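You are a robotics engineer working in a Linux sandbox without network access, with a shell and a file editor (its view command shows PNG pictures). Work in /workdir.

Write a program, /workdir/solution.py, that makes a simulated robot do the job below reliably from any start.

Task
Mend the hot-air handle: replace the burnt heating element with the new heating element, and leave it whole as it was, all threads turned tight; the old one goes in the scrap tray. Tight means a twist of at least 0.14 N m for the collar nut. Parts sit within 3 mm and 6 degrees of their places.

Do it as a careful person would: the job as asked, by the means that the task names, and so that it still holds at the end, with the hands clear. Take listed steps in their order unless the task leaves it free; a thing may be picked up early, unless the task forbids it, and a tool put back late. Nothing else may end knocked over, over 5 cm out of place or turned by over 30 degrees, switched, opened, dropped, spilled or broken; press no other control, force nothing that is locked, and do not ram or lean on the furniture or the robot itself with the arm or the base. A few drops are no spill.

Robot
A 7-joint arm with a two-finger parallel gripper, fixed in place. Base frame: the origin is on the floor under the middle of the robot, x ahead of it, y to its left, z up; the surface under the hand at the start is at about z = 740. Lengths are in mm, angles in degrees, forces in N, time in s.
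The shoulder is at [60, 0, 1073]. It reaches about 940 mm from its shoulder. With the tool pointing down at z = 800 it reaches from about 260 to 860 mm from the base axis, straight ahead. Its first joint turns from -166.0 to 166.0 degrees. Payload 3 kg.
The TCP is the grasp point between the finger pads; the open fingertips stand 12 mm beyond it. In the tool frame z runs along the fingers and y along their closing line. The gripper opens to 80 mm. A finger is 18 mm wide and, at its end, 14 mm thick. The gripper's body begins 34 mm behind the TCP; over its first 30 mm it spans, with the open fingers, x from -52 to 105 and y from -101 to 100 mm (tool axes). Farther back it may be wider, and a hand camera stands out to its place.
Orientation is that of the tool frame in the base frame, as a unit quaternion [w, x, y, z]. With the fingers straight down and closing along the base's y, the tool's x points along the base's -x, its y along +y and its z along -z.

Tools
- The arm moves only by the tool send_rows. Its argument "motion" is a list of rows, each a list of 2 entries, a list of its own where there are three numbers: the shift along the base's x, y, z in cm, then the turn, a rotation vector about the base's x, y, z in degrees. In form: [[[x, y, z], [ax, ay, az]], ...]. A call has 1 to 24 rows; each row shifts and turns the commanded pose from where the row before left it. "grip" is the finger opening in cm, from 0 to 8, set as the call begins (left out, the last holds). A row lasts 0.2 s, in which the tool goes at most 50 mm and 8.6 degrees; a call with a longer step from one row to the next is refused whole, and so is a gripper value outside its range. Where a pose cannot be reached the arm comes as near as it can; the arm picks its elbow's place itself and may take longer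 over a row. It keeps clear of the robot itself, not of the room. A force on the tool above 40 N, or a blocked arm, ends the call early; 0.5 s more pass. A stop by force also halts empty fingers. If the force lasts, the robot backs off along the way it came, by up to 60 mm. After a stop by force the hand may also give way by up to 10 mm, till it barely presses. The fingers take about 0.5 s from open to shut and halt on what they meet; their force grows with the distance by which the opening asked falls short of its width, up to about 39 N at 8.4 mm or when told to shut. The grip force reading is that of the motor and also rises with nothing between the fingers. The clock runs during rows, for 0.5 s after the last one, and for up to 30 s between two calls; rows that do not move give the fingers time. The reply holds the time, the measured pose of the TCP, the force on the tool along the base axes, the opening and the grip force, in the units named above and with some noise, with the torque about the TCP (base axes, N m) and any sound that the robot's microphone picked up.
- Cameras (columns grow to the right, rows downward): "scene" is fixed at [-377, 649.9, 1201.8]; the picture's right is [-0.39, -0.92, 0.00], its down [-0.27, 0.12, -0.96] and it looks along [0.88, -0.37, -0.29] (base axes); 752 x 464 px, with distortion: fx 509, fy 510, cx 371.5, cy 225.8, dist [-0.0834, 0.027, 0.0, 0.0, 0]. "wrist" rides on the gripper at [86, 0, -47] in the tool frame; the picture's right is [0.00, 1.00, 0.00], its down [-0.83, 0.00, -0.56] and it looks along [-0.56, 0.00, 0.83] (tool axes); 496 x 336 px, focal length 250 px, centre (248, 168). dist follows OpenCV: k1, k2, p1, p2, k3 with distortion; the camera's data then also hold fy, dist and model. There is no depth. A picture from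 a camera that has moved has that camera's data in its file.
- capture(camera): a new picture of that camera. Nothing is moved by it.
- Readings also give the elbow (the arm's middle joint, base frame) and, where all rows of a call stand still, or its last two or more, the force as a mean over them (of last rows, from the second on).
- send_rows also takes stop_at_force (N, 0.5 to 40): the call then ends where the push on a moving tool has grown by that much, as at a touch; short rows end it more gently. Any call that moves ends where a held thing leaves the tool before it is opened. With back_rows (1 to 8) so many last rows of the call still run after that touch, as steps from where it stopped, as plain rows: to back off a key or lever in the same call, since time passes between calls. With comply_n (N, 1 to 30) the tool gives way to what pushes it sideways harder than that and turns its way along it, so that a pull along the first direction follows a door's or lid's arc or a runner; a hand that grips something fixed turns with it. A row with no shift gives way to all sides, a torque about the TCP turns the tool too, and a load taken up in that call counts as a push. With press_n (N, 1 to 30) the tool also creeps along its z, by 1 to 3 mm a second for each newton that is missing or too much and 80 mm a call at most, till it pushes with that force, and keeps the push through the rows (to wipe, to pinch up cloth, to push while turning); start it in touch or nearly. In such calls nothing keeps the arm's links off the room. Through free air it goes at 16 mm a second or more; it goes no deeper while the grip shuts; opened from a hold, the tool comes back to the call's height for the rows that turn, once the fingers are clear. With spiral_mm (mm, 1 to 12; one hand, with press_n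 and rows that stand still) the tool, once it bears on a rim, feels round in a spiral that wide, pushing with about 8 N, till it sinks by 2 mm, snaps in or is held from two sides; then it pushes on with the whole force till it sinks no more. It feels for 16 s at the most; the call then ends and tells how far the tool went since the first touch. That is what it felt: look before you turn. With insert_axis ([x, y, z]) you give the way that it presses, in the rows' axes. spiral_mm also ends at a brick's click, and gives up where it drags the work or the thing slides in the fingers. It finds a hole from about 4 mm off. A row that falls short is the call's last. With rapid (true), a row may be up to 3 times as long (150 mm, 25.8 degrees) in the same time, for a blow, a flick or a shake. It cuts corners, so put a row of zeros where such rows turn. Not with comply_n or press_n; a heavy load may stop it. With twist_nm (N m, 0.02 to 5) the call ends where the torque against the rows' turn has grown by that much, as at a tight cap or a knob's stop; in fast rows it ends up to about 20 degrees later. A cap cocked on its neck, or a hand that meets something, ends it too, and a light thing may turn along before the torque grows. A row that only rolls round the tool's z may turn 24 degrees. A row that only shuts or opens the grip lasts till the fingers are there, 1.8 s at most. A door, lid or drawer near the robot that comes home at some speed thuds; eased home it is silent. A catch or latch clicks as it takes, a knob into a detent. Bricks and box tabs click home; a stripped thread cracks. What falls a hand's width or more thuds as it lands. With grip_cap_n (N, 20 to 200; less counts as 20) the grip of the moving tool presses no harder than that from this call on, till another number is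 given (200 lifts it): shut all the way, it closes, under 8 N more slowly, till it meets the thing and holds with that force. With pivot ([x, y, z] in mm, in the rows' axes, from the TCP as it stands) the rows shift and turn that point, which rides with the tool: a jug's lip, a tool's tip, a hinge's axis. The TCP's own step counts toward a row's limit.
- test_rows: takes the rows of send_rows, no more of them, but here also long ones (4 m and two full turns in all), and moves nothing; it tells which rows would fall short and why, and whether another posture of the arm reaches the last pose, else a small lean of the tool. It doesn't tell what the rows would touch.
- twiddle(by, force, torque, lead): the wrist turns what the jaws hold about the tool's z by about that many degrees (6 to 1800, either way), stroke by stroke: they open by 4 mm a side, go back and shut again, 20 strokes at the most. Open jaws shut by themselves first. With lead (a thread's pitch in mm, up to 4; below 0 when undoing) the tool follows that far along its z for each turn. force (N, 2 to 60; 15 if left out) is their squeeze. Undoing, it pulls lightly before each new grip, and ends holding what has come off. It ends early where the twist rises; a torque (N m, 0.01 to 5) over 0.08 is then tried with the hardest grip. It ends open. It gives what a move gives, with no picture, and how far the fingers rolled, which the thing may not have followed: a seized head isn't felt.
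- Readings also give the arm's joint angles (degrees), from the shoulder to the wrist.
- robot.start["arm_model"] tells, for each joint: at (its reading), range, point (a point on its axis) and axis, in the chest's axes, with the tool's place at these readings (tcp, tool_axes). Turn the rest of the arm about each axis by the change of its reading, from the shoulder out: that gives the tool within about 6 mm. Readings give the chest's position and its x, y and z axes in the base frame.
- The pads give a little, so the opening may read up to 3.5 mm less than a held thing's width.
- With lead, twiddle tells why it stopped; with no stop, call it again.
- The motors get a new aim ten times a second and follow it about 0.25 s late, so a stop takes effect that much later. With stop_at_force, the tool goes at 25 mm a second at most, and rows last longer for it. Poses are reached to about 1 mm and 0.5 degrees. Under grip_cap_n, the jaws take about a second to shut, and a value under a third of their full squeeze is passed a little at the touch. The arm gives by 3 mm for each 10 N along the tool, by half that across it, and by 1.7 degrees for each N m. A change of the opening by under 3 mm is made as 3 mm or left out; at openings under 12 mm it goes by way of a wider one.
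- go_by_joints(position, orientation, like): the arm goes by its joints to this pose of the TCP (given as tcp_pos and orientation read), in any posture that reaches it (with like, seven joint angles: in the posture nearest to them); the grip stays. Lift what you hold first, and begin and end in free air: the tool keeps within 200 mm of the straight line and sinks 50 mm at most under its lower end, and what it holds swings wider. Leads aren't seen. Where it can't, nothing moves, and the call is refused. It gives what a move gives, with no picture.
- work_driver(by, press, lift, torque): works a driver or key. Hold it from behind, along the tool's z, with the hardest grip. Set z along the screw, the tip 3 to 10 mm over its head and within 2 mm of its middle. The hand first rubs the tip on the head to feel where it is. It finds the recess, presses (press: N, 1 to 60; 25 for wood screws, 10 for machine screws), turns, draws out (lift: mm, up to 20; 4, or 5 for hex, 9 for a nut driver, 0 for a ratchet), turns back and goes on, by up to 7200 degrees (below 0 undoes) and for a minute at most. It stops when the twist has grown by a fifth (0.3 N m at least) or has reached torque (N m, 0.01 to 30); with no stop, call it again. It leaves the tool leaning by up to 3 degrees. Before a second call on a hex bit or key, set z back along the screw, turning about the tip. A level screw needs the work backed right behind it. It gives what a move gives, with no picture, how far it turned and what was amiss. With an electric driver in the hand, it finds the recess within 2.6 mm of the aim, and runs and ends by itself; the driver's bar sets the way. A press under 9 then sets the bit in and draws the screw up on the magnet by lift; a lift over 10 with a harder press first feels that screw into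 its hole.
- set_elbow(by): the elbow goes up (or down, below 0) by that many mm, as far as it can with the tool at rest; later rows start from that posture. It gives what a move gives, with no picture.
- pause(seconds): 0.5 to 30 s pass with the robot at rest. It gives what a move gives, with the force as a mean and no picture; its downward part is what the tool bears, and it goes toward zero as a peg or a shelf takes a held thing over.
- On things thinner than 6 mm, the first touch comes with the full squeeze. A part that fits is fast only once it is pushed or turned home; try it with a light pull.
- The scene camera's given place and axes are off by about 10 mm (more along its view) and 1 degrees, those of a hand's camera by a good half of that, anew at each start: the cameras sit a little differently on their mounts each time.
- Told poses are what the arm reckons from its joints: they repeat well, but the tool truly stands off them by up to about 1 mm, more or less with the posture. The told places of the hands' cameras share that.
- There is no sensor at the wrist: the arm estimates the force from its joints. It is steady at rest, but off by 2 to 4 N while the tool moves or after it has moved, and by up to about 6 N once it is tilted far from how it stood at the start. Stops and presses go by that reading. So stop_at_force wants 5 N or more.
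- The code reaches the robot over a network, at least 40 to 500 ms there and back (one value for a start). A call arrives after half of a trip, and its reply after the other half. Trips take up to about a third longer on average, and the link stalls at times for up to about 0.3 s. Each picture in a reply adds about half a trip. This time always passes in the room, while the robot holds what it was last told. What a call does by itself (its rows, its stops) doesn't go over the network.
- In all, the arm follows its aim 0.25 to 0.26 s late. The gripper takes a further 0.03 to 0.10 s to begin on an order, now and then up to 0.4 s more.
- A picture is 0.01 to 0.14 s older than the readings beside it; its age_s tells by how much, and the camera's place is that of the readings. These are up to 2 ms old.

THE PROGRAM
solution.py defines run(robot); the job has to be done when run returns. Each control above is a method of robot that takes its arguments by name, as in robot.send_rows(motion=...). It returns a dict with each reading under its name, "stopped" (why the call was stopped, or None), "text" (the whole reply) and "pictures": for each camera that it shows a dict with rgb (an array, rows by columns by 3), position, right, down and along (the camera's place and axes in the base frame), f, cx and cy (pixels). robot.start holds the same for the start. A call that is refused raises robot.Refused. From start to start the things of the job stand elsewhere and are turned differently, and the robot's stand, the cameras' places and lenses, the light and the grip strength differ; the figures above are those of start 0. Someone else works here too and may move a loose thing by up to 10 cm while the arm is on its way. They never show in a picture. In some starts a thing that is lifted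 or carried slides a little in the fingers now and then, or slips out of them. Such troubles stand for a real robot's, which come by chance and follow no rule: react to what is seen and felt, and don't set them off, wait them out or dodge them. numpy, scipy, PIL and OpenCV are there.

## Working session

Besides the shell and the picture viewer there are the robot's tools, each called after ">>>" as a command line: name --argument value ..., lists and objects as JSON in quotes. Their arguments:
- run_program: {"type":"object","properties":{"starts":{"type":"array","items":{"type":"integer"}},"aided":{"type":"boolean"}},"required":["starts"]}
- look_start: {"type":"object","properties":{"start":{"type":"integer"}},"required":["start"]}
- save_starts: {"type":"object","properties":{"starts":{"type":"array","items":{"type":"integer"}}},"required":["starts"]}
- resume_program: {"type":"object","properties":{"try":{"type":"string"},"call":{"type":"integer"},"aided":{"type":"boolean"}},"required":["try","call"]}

Start 0 reads:
t: 0.0
tcp_pos: [410.4, 196.1, 1194.5]
orientation: [0.0, 0.0, 1.0, -0.001]
ft_force: [-0.1, -0.1, 0.0]
ft_torque: [0.01, -0.01, 0.0]
gripper_width: 80.1
grasp_force: 0.0
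joint angles: [25.0, -28.7, 3.4, 129.1, 1.6, 79.6, 27.7]
elbow: [-14.1, -29.0, 1389.9]
chest position: [-0.3, -0.1, 1073.1]
chest axes: [[1.0, 0.0, 0.0], [0.0, 1.0, 0.0], [0.0, 0.0, 1.0]]
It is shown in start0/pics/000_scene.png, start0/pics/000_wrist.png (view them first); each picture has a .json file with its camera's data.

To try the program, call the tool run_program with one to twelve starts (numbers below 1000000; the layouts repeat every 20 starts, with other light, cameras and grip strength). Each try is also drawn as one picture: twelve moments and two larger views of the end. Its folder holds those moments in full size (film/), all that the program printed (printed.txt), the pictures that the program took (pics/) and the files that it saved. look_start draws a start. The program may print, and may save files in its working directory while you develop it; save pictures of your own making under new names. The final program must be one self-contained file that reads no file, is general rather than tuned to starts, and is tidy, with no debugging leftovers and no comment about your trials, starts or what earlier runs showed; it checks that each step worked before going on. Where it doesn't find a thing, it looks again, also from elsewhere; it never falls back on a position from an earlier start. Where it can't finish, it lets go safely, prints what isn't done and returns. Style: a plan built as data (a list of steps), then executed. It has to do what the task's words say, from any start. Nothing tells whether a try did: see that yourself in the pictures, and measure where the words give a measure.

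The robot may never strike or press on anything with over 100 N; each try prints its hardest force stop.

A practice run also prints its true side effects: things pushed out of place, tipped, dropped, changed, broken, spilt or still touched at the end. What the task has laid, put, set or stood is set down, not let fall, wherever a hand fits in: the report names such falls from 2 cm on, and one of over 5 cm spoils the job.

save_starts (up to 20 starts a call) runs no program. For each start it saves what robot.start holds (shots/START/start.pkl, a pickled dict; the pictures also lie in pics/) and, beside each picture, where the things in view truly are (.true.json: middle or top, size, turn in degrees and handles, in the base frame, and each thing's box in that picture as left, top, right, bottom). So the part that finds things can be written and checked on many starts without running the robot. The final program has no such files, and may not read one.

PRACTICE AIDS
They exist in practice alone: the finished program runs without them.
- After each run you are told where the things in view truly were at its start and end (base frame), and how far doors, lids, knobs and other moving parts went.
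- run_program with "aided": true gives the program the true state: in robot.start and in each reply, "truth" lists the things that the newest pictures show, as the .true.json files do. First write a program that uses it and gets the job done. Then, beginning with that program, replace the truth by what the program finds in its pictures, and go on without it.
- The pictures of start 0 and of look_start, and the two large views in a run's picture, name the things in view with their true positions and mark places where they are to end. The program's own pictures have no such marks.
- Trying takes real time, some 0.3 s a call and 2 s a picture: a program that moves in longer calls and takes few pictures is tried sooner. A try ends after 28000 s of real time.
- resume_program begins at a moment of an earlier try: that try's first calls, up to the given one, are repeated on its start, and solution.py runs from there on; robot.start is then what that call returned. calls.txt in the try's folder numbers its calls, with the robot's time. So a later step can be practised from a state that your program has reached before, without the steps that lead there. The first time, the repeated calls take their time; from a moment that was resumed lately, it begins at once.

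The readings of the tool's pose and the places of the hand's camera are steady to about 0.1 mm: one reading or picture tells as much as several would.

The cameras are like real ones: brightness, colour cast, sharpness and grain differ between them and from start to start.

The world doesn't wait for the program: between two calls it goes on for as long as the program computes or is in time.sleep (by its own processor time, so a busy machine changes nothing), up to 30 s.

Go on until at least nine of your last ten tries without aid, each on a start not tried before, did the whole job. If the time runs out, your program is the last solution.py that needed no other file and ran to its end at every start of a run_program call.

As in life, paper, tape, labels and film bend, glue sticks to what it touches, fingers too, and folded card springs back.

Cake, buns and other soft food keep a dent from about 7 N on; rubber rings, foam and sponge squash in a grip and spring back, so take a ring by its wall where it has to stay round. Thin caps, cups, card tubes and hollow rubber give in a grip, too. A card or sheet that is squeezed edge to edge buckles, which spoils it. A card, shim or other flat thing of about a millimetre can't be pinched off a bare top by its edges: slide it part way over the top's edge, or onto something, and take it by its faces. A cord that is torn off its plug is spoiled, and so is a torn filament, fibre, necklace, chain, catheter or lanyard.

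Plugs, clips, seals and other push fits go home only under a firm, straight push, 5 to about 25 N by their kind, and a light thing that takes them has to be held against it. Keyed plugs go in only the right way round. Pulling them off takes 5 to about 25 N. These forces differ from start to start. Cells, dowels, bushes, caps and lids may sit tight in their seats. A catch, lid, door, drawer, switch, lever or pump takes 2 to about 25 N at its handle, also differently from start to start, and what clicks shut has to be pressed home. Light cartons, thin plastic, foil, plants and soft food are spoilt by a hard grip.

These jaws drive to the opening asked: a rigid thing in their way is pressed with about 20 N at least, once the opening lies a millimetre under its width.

```bash
cd /workdir; ls -laR . | head -50; cat start0/pics/*.json; nproc; python3 -c "import cv2, scipy, numpy; print(cv2.__version__, scipy.__version__, numpy.__version__)"
```

```text
.:
total 16
drwxr-xr-x  4 agent agent 4096 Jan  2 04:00 .
drwxr-xr-x 22 root  root  4096 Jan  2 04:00 ..
drwxr-xr-x  2 agent agent 4096 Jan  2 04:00 pics
drwxr-xr-x  3 agent agent 4096 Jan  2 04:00 start0

./pics:
total 8
drwxr-xr-x 2 agent agent 4096 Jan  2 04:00 .
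drwxr-xr-x 4 agent agent 4096 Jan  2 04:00 ..

./start0:
total 12
drwxr-xr-x 3 agent agent 4096 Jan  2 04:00 .
drwxr-xr-x 4 agent agent 4096 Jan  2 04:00 ..
drwxr-xr-x 2 agent agent 4096 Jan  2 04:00 pics

./start0/pics:
total 748
drwxr-xr-x 2 agent agent   4096 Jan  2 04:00 .
drwxr-xr-x 3 agent agent   4096 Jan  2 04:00 ..
-rw-r--r-- 1 agent agent    269 Jan  1  1970 000_scene.json
-rw-r--r-- 1 agent agent 509977 Jan  1  1970 000_scene.png
-rw-r--r-- 1 agent agent    194 Jan  1  1970 000_wrist.json
-rw-r--r-- 1 agent agent 237413 Jan  1  1970 000_wrist.png
{"position": [-377.0, 649.9, 1201.8], "right": [-0.3921, -0.9199, 0.0], "down": [-0.2701, 0.1151, -0.9559], "along": [0.8794, -0.3748, -0.2936], "f": 509.0, "cx": 371.5, "cy": 225.8, "fy": 510.0, "dist": [-0.0834, 0.027, 0.0, 0.0, 0], "model": "radial", "age_s": 0.097}{"position": [323.6, 195.7, 1243.7], "right": [0.0007, 1.0, -0.0031], "down": [0.8269, 0.0013, 0.5624], "along": [0.5624, -0.0029, -0.8269], "f": 250.2, "cx": 248.0, "cy": 168.0, "age_s": 0.094}2
4.12.0 1.16.1 2.3.5
```

View /workdir/start0/pics/000_scene.png

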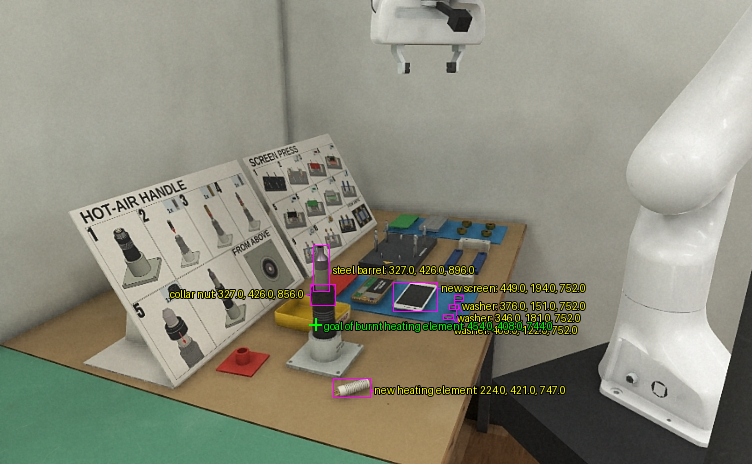

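View /workdir/start0/pics/000_wrist.png

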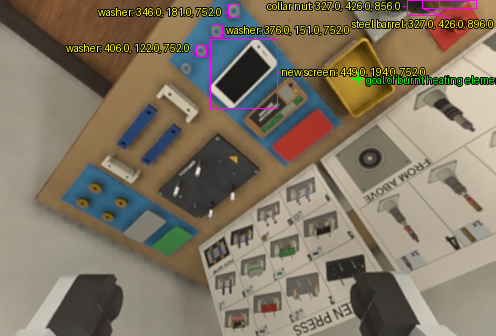

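>>> save_starts --starts '[0,1,2,3,4,5,6,7,8,9,10,11,12,13,14,15,16,17,18,19]'

```text
shots/0: start.pkl, pics/000_scene.true.json, pics/000_wrist.true.json
shots/1: start.pkl, pics/000_scene.true.json, pics/000_wrist.true.json
shots/2: start.pkl, pics/000_scene.true.json, pics/000_wrist.true.json
shots/3: start.pkl, pics/000_scene.true.json, pics/000_wrist.true.json
shots/4: start.pkl, pics/000_scene.true.json, pics/000_wrist.true.json
shots/5: start.pkl, pics/000_scene.true.json, pics/000_wrist.true.json
shots/6: start.pkl, pics/000_scene.true.json, pics/000_wrist.true.json
shots/7: start.pkl, pics/000_scene.true.json, pics/000_wrist.true.json
shots/8: start.pkl, pics/000_scene.true.json, pics/000_wrist.true.json
shots/9: start.pkl, pics/000_scene.true.json, pics/000_wrist.true.json
shots/10: start.pkl, pics/000_scene.true.json, pics/000_wrist.true.json
shots/11: start.pkl, pics/000_scene.true.json, pics/000_wrist.true.json
shots/12: start.pkl, pics/000_scene.true.json, pics/000_wrist.true.json
shots/13: start.pkl, pics/000_scene.true.json, pics/000_wrist.true.json
shots/14: start.pkl, pics/000_scene.true.json, pics/000_wrist.true.json
shots/15: start.pkl, pics/000_scene.true.json, pics/000_wrist.true.json
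shots/16: start.pkl, pics/000_scene.true.json, pics/000_wrist.true.json
shots/17: start.pkl, pics/000_scene.true.json, pics/000_wrist.true.json
shots/18: start.pkl, pics/000_scene.true.json, pics/000_wrist.true.json
shots/19: start.pkl, pics/000_scene.true.json, pics/000_wrist.true.json
```

>>> look_start --start 1

```text
t: 0.0
tcp_pos: [466.4, 278.5, 1171.7]
orientation: [-0.001, -0.001, 1.0, -0.001]
ft_force: [0.0, 0.1, 0.2]
ft_torque: [-0.01, 0.0, 0.01]
gripper_width: 80.0
grasp_force: 0.0
joint angles: [33.4, -12.4, 1.0, 117.5, 0.2, 75.0, 34.2]
elbow: [69.9, 7.9, 1398.9]
chest position: [-0.0, 0.0, 1073.2]
chest axes: [[1.0, 0.0, 0.0], [0.0, 1.0, 0.0], [0.0, 0.0, 1.0]]
pictures: runs/002_start1/pics/000_scene.png, runs/002_start1/pics/000_wrist.png
```

```bash
cd /workdir; ls shots/0 shots/0/pics; cat shots/0/pics/*.true.json; echo; python3 -c "
import pickle
d=pickle.load(open('shots/0/start.pkl','rb'))
for k,v in d.items():
    if k!='pictures': print(k,':',v)
print({k:{a:(b.shape if hasattr(b,'shape') else b) for a,b in v.items()} for k,v in d['pictures'].items()})
"
```

```text
shots/0:
pics
start.pkl

shots/0/pics:
000_scene.json
000_scene.png
000_scene.true.json
000_wrist.json
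000_wrist.png
000_wrist.true.json
{"time_s": 0.0, "things": [{"name": "steel barrel", "centre": [327.0, 426.0, 896.0], "size": [27.0, 27.0, 76.0], "yaw": -45.0, "tilt": 0, "foot_top_z": [858.0, 934.0], "box": [313, 245, 329, 291]}, {"name": "new heating element", "centre": [224.0, 421.0, 747.0], "size": [15.0, 15.0, 55.0], "yaw": 5.0, "tilt": 90, "foot_top_z": [740.0, 755.0], "box": [333, 378, 370, 397]}, {"name": "collar nut", "centre": [327.0, 426.0, 856.0], "size": [38.0, 38.0, 19.0], "yaw": -45.0, "tilt": 0, "foot_top_z": [846.0, 865.0], "box": [310, 284, 335, 305]}, {"name": "scrap", "top": [454.0, 408.0, 744.0], "size": [79.0, 114.0], "yaw": -48.0}, {"name": "new screen", "centre": [449.0, 194.0, 752.0], "size": [124.0, 59.0, 2.0], "yaw": -45.0, "tilt": 0, "foot_top_z": [751.0, 753.0], "box": [393, 282, 437, 311]}, {"name": "washer", "centre": [376.0, 151.0, 752.0], "size": [18.0, 17.0, 2.0], "yaw": -45.0, "tilt": 0, "foot_top_z": [751.0, 753.0], "box": [449, 304, 458, 309]}, {"name": "washer", "centre": [346.0, 181.0, 752.0], "size": [18.0, 17.0, 2.0], "yaw": -45.0, "tilt": 0, "foot_top_z": [751.0, 753.0], "box": [443, 314, 453, 319]}, {"name": "washer", "centre": [406.0, 122.0, 752.0], "size": [18.0, 17.0, 2.0], "yaw": -45.0, "tilt": 0, "foot_top_z": [751.0, 753.0], "box": [454, 295, 463, 300]}]}{"time_s": 0.0, "things": [{"name": "steel barrel", "centre": [327.0, 426.0, 896.0], "size": [27.0, 27.0, 76.0], "yaw": -45.0, "tilt": 0, "foot_top_z": [858.0, 934.0], "box": [422, 0, 476, 8]}, {"name": "new heating element", "centre": [224.0, 421.0, 747.0], "size": [15.0, 15.0, 55.0], "yaw": 5.0, "tilt": 90, "foot_top_z": [740.0, 755.0]}, {"name": "collar nut", "centre": [327.0, 426.0, 856.0], "size": [38.0, 38.0, 19.0], "yaw": -45.0, "tilt": 0, "foot_top_z": [846.0, 865.0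], "box": [407, 0, 439, 15]}, {"name": "scrap", "top": [454.0, 408.0, 744.0], "size": [79.0, 114.0], "yaw": -48.0}, {"name": "new screen", "centre": [449.0, 194.0, 752.0], "size": [124.0, 59.0, 2.0], "yaw": -45.0, "tilt": 0, "foot_top_z": [751.0, 753.0], "box": [210, 39, 277, 108]}, {"name": "washer", "centre": [376.0, 151.0, 752.0], "size": [18.0, 17.0, 2.0], "yaw": -45.0, "tilt": 0, "foot_top_z": [751.0, 753.0], "box": [211, 25, 222, 37]}, {"name": "washer", "centre": [346.0, 181.0, 752.0], "size": [18.0, 17.0, 2.0], "yaw": -45.0, "tilt": 0, "foot_top_z": [751.0, 753.0], "box": [228, 4, 239, 17]}, {"name": "washer", "centre": [406.0, 122.0, 752.0], "size": [18.0, 17.0, 2.0], "yaw": -45.0, "tilt": 0, "foot_top_z": [751.0, 753.0], "box": [196, 45, 206, 56]}]}
stopped : None
text : t: 0.0
tcp_pos: [410.4, 196.1, 1194.5]
orientation: [0.0, 0.0, 1.0, -0.001]
ft_force: [-0.1, -0.1, 0.0]
ft_torque: [0.01, -0.01, 0.0]
gripper_width: 80.1
grasp_force: 0.0
joint angles: [25.0, -28.7, 3.4, 129.1, 1.6, 79.6, 27.7]
elbow: [-14.1, -29.0, 1389.9]
chest position: [-0.3, -0.1, 1073.1]
chest axes: [[1.0, 0.0, 0.0], [0.0, 1.0, 0.0], [0.0, 0.0, 1.0]]
t : 0.0
tcp_pos : [410.4, 196.1, 1194.5]
orientation : [0.0, 0.0, 1.0, -0.001]
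ft_force : [-0.1, -0.1, 0.0]
ft_torque : [0.01, -0.01, 0.0]
gripper_width : 80.1
grasp_force : 0.0
joint angles : [25.0, -28.7, 3.4, 129.1, 1.6, 79.6, 27.7]
elbow : [-14.1, -29.0, 1389.9]
chest position : [-0.3, -0.1, 1073.1]
chest axes : [[1.0, 0.0, 0.0], [0.0, 1.0, 0.0], [0.0, 0.0, 1.0]]
arm_model : {'at': [24.96, -28.72, 3.43, 129.08, 1.64, 79.64, 27.67], 'range': [[-164.0, 164.0], [-99.0, 99.0], [-164.0, 164.0], [6.0, 174.0], [-164.0, 164.0], [-33.0, 179.0], [-209.0, 119.0]], 'point': [[60.0, 0.0, 0.0], [60.0, 0.0, 0.0], [-77.6, -64.1, 277.1], [-14.3, -29.1, 316.7], [332.3, 155.3, 328.5], [332.3, 155.3, 328.5], [410.2, 196.1, 221.4]], 'axis': [[0.0, 0.0, 1.0], [-0.422, 0.9066, 0.0], [-0.4356, -0.2028, 0.877], [-0.4689, 0.8828, -0.0288], [0.8711, 0.4568, -0.1805], [-0.4645, 0.8856, -0.0007], [-0.0002, -0.0009, -1.0]], 'slides': [False, False, False, False, False, False, False], 'tcp': [410.2, 196.0, 121.4], 'tool_axes': [[-1.0, -0.0002, 0.0002], [-0.0002, 1.0, -0.0009], [-0.0002, -0.0009, -1.0]]}
{'scene': {'position': (3,), 'right': (3,), 'down': (3,), 'along': (3,), 'f': 509.0, 'cx': 371.5, 'cy': 225.8, 'fy': 510.0, 'dist': (5,), 'model': 'radial', 'age_s': 0.097, 'rgb': (464, 752, 3)}, 'wrist': {'position': (3,), 'right': (3,), 'down': (3,), 'along': (3,), 'f': 250.2, 'cx': 248.0, 'cy': 168.0, 'age_s': 0.094, 'rgb': (336, 496, 3)}}
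```

View /workdir/runs/002_start1/pics/000_scene.png

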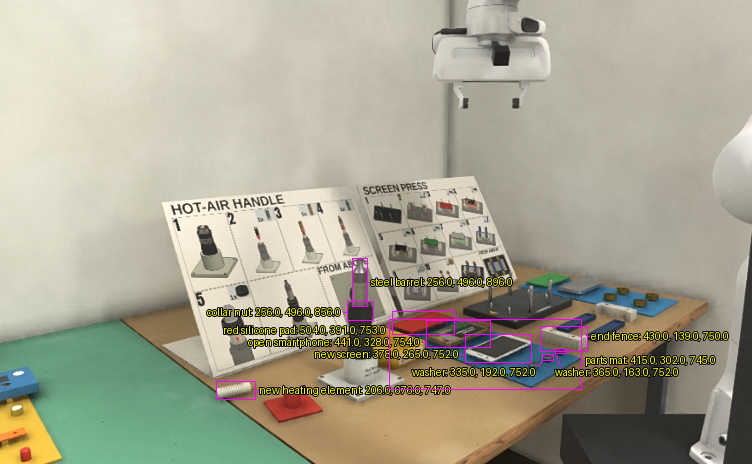

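View /workdir/runs/002_start1/pics/000_wrist.png

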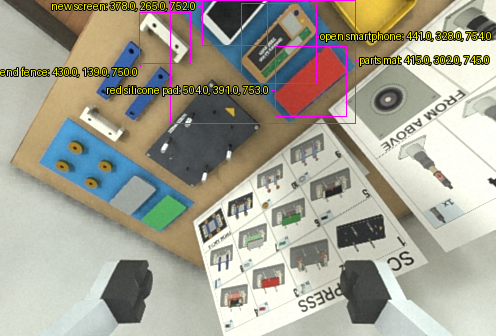

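```bash
cd /workdir; mkdir -p dev; python3 -c "
import json,pickle
for s in range(20):
    d=pickle.load(open(f'shots/{s}/start.pkl','rb'))
    T={}
    for c in ['scene','wrist']:
        for t in json.load(open(f'shots/{s}/pics/000_{c}.true.json'))['things']:
            T[t['name']]=t
    print(s,'tcp',d['tcp_pos'],'cam',d['pictures']['scene']['position'])
    for n,t in T.items():
        if any(k in n for k in ['barrel','element','collar','scrap','mica','sleeve','handle','rest','stand']):
            print('   ',n,t.get('centre',t.get('top')),t['size'],t['yaw'],t.get('tilt'),t.get('foot_top_z'))
"
python3 -c "
import pickle,cv2,numpy as np
for k in range(4):
    ims=[]
    for s in range(5*k,5*k+5):
        d=pickle.load(open(f'shots/{s}/start.pkl','rb'))
        im=d['pictures']['scene']['rgb'][:,:,::-1].copy()
        cv2.putText(im,str(s),(10,30),0,1,(0,0,255),2)
        ims.append(im)
    ims.append(ims[0]*0)
    cv2.imwrite(f'dev/m{k}.png',np.vstack([np.hstack(ims[0:2]),np.hstack(ims[2:4]),np.hstack(ims[4:6])]))
"
```

```text
0 tcp [410.4, 196.1, 1194.5] cam [-377.   649.9 1201.8]
    steel barrel [327.0, 426.0, 896.0] [27.0, 27.0, 76.0] -45.0 0 [858.0, 934.0]
    new heating element [224.0, 421.0, 747.0] [15.0, 15.0, 55.0] 5.0 90 [740.0, 755.0]
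    collar nut [327.0, 426.0, 856.0] [38.0, 38.0, 19.0] -45.0 0 [846.0, 865.0]
    scrap [454.0, 408.0, 744.0] [79.0, 114.0] -48.0 None None
1 tcp [466.4, 278.5, 1171.7] cam [-517.8  441.5 1113.2]
    steel barrel [256.0, 496.0, 896.0] [27.0, 27.0, 76.0] -45.0 0 [858.0, 934.0]
    new heating element [206.0, 676.0, 747.0] [15.0, 15.0, 55.0] -149.0 90 [740.0, 755.0]
    collar nut [256.0, 496.0, 856.0] [38.0, 38.0, 19.0] -45.0 0 [846.0, 865.0]
2 tcp [386.1, 367.0, 1180.2] cam [ 481.8 -199.8 1265.7]
    steel barrel [256.0, 567.0, 896.0] [27.0, 27.0, 76.0] -45.0 0 [858.0, 934.0]
    new heating element [314.0, 636.0, 747.0] [15.0, 15.0, 55.0] 89.0 90 [740.0, 755.0]
    collar nut [256.0, 567.0, 856.0] [38.0, 38.0, 19.0] -45.0 0 [846.0, 865.0]
    scrap [382.0, 548.0, 744.0] [79.0, 114.0] -47.0 None None
3 tcp [365.3, 109.6, 1155.5] cam [-459.2  512.2 1113.5]
    steel barrel [256.0, 496.0, 896.0] [27.0, 27.0, 76.0] -45.0 0 [858.0, 934.0]
    new heating element [277.0, 635.0, 747.0] [15.0, 15.0, 55.0] 138.0 90 [740.0, 755.0]
    collar nut [256.0, 496.0, 856.0] [38.0, 38.0, 19.0] -45.0 0 [846.0, 865.0]
    scrap [368.0, 467.0, 744.0] [79.0, 114.0] -36.0 None None
4 tcp [13.8, 507.9, 1147.0] cam [ 401.  -201.2 1167.7]
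    steel barrel [326.0, 638.0, 896.0] [27.0, 27.0, 76.0] -45.0 0 [858.0, 934.0]
    new heating element [280.0, 733.0, 748.0] [15.0, 15.0, 55.0] 39.0 90 [739.0, 757.0]
    collar nut [326.0, 638.0, 856.0] [38.0, 38.0, 19.0] -45.0 0 [846.0, 865.0]
    scrap [437.0, 608.0, 744.0] [79.0, 114.0] -47.0 None None
5 tcp [526.7, 161.7, 1191.0] cam [-713.8  477.4 1423.1]
    steel barrel [291.0, 532.0, 896.0] [27.0, 27.0, 76.0] -45.0 0 [858.0, 934.0]
    new heating element [361.0, 666.0, 749.0] [15.0, 15.0, 55.0] -121.0 84 [739.0, 760.0]
    collar nut [291.0, 532.0, 856.0] [38.0, 38.0, 19.0] -45.0 0 [846.0, 865.0]
    scrap [405.0, 496.0, 744.0] [79.0, 114.0] -42.0 None None
6 tcp [307.2, 330.7, 1205.8] cam [  73.2 -525.4 1268.1]
    steel barrel [532.0, 70.0, 896.0] [27.0, 27.0, 76.0] -90.0 0 [858.0, 934.0]
    new heating element [577.0, 171.0, 747.0] [15.0, 15.0, 55.0] -119.0 90 [740.0, 755.0]
    collar nut [532.0, 70.0, 856.0] [38.0, 38.0, 19.0] -90.0 0 [846.0, 865.0]
    scrap [599.0, -31.0, 744.0] [79.0, 114.0] -86.0 None None
7 tcp [294.8, 255.9, 1204.7] cam [ 167.3 -497.7 1185.6]
    steel barrel [682.0, 220.0, 896.0] [27.0, 27.0, 76.0] -90.0 0 [858.0, 934.0]
    new heating element [742.0, 266.0, 748.0] [15.0, 15.0, 55.0] -154.0 90 [739.0, 756.0]
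    collar nut [682.0, 220.0, 856.0] [38.0, 38.0, 19.0] -90.0 0 [846.0, 865.0]
    scrap [733.0, 121.0, 744.0] [79.0, 114.0] -96.0 None None
8 tcp [400.4, -219.2, 1175.6] cam [ 162.7  777.2 1328.6]
    steel barrel [482.0, 170.0, 896.0] [27.0, 27.0, 76.0] -90.0 0 [858.0, 934.0]
    new heating element [375.0, 89.0, 747.0] [15.0, 15.0, 55.0] 28.0 90 [740.0, 755.0]
    collar nut [482.0, 170.0, 856.0] [38.0, 38.0, 19.0] -90.0 0 [846.0, 865.0]
    scrap [559.0, 66.0, 744.0] [79.0, 114.0] -85.0 None None
9 tcp [38.0, 516.8, 1127.3] cam [ 385.4 -261.1 1240. ]
    steel barrel [326.0, 567.0, 896.0] [27.0, 27.0, 76.0] -45.0 0 [858.0, 934.0]
    new heating element [273.0, 492.0, 747.0] [15.0, 15.0, 55.0] 48.0 90 [740.0, 755.0]
    collar nut [326.0, 567.0, 856.0] [38.0, 38.0, 19.0] -45.0 0 [846.0, 865.0]
    scrap [421.0, 513.0, 744.0] [79.0, 114.0] -39.0 None None
10 tcp [391.1, 170.9, 1134.9] cam [ 217.5 -304.2 1275.3]
    steel barrel [221.0, 532.0, 896.0] [27.0, 27.0, 76.0] -45.0 0 [858.0, 934.0]
    new heating element [132.0, 673.0, 750.0] [15.0, 15.0, 55.0] -75.0 95 [739.0, 760.0]
    collar nut [221.0, 532.0, 856.0] [38.0, 38.0, 19.0] -45.0 0 [846.0, 865.0]
    scrap [333.0, 503.0, 744.0] [79.0, 114.0] -51.0 None None
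11 tcp [186.6, 467.2, 1151.8] cam [-408.4  784.4 1231.4]
    steel barrel [256.0, 567.0, 896.0] [27.0, 27.0, 76.0] -45.0 0 [858.0, 934.0]
    new heating element [336.0, 658.0, 747.0] [15.0, 15.0, 55.0] -52.0 90 [740.0, 755.0]
    collar nut [256.0, 567.0, 856.0] [38.0, 38.0, 19.0] -45.0 0 [846.0, 865.0]
    scrap [386.0, 564.0, 744.0] [79.0, 114.0] -44.0 None None
12 tcp [4.7, 485.0, 1109.8] cam [ 338.1 -355.5 1162.2]
    steel barrel [326.0, 497.0, 896.0] [27.0, 27.0, 76.0] -45.0 0 [858.0, 934.0]
    new heating element [247.0, 447.0, 747.0] [15.0, 15.0, 55.0] -143.0 90 [740.0, 755.0]
    collar nut [326.0, 497.0, 856.0] [38.0, 38.0, 19.0] -45.0 0 [846.0, 865.0]
    scrap [440.0, 466.0, 744.0] [79.0, 114.0] -39.0 None None
13 tcp [237.4, 298.6, 1215.1] cam [ 512.6 -230.2 1107.2]
    steel barrel [362.0, 602.0, 896.0] [27.0, 27.0, 76.0] -45.0 0 [858.0, 934.0]
    new heating element [444.0, 763.0, 747.0] [15.0, 15.0, 55.0] -167.0 90 [740.0, 755.0]
    collar nut [362.0, 602.0, 856.0] [38.0, 38.0, 19.0] -45.0 0 [846.0, 865.0]
    scrap [475.0, 603.0, 744.0] [79.0, 114.0] -18.0 None None
14 tcp [400.1, 93.8, 1164.1] cam [ 323.5 -412.4 1137.4]
    steel barrel [326.0, 567.0, 896.0] [27.0, 27.0, 76.0] -45.0 0 [858.0, 934.0]
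    new heating element [249.0, 538.0, 747.0] [15.0, 15.0, 55.0] -98.0 90 [740.0, 755.0]
    collar nut [326.0, 567.0, 856.0] [38.0, 38.0, 19.0] -45.0 0 [846.0, 865.0]
    scrap [444.0, 530.0, 744.0] [79.0, 114.0] -45.0 None None
15 tcp [413.0, -289.5, 1134.1] cam [ 914.5 -246.  1281.9]
    steel barrel [170.0, -482.0, 896.0] [27.0, 27.0, 76.0] 180.0 0 [858.0, 934.0]
    new heating element [166.0, -595.0, 747.0] [15.0, 15.0, 55.0] -52.0 90 [740.0, 755.0]
    collar nut [170.0, -482.0, 856.0] [38.0, 38.0, 19.0] 180.0 0 [846.0, 865.0]
    scrap [75.0, -553.0, 744.0] [79.0, 114.0] 176.0 None None
16 tcp [456.0, -245.0, 1141.7] cam [ 325.8  766.6 1308.6]
    steel barrel [532.0, 170.0, 896.0] [27.0, 27.0, 76.0] -90.0 0 [858.0, 934.0]
    new heating element [598.0, 247.0, 747.0] [15.0, 15.0, 55.0] 94.0 90 [740.0, 755.0]
    collar nut [532.0, 170.0, 856.0] [38.0, 38.0, 19.0] -90.0 0 [846.0, 865.0]
    scrap [607.0, 64.0, 744.0] [79.0, 114.0] -91.0 None None
17 tcp [443.8, 306.9, 1196.3] cam [-242.7  902.8 1267.2]
    steel barrel [362.0, 602.0, 896.0] [27.0, 27.0, 76.0] -45.0 0 [858.0, 934.0]
    new heating element [421.0, 663.0, 747.0] [15.0, 15.0, 55.0] -33.0 90 [740.0, 755.0]
    collar nut [362.0, 602.0, 856.0] [38.0, 38.0, 19.0] -45.0 0 [846.0, 865.0]
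    scrap [499.0, 589.0, 744.0] [79.0, 114.0] -45.0 None None
18 tcp [127.9, 371.4, 1187.0] cam [ 587.9 -258.6 1320.3]
    steel barrel [362.0, 532.0, 896.0] [27.0, 27.0, 76.0] -45.0 0 [858.0, 934.0]
    new heating element [296.0, 425.0, 747.0] [15.0, 15.0, 55.0] -156.0 90 [740.0, 755.0]
    collar nut [362.0, 532.0, 856.0] [38.0, 38.0, 19.0] -45.0 0 [846.0, 865.0]
    scrap [500.0, 554.0, 744.0] [79.0, 114.0] -11.0 None None
19 tcp [159.6, 382.2, 1138.3] cam [-313.8  880.7 1225.2]
    steel barrel [362.0, 532.0, 896.0] [27.0, 27.0, 76.0] -45.0 0 [858.0, 934.0]
    new heating element [329.0, 741.0, 747.0] [15.0, 15.0, 55.0] 162.0 90 [740.0, 755.0]
    collar nut [362.0, 532.0, 856.0] [38.0, 38.0, 19.0] -45.0 0 [846.0, 865.0]
    scrap [487.0, 514.0, 744.0] [79.0, 114.0] -40.0 None None
```

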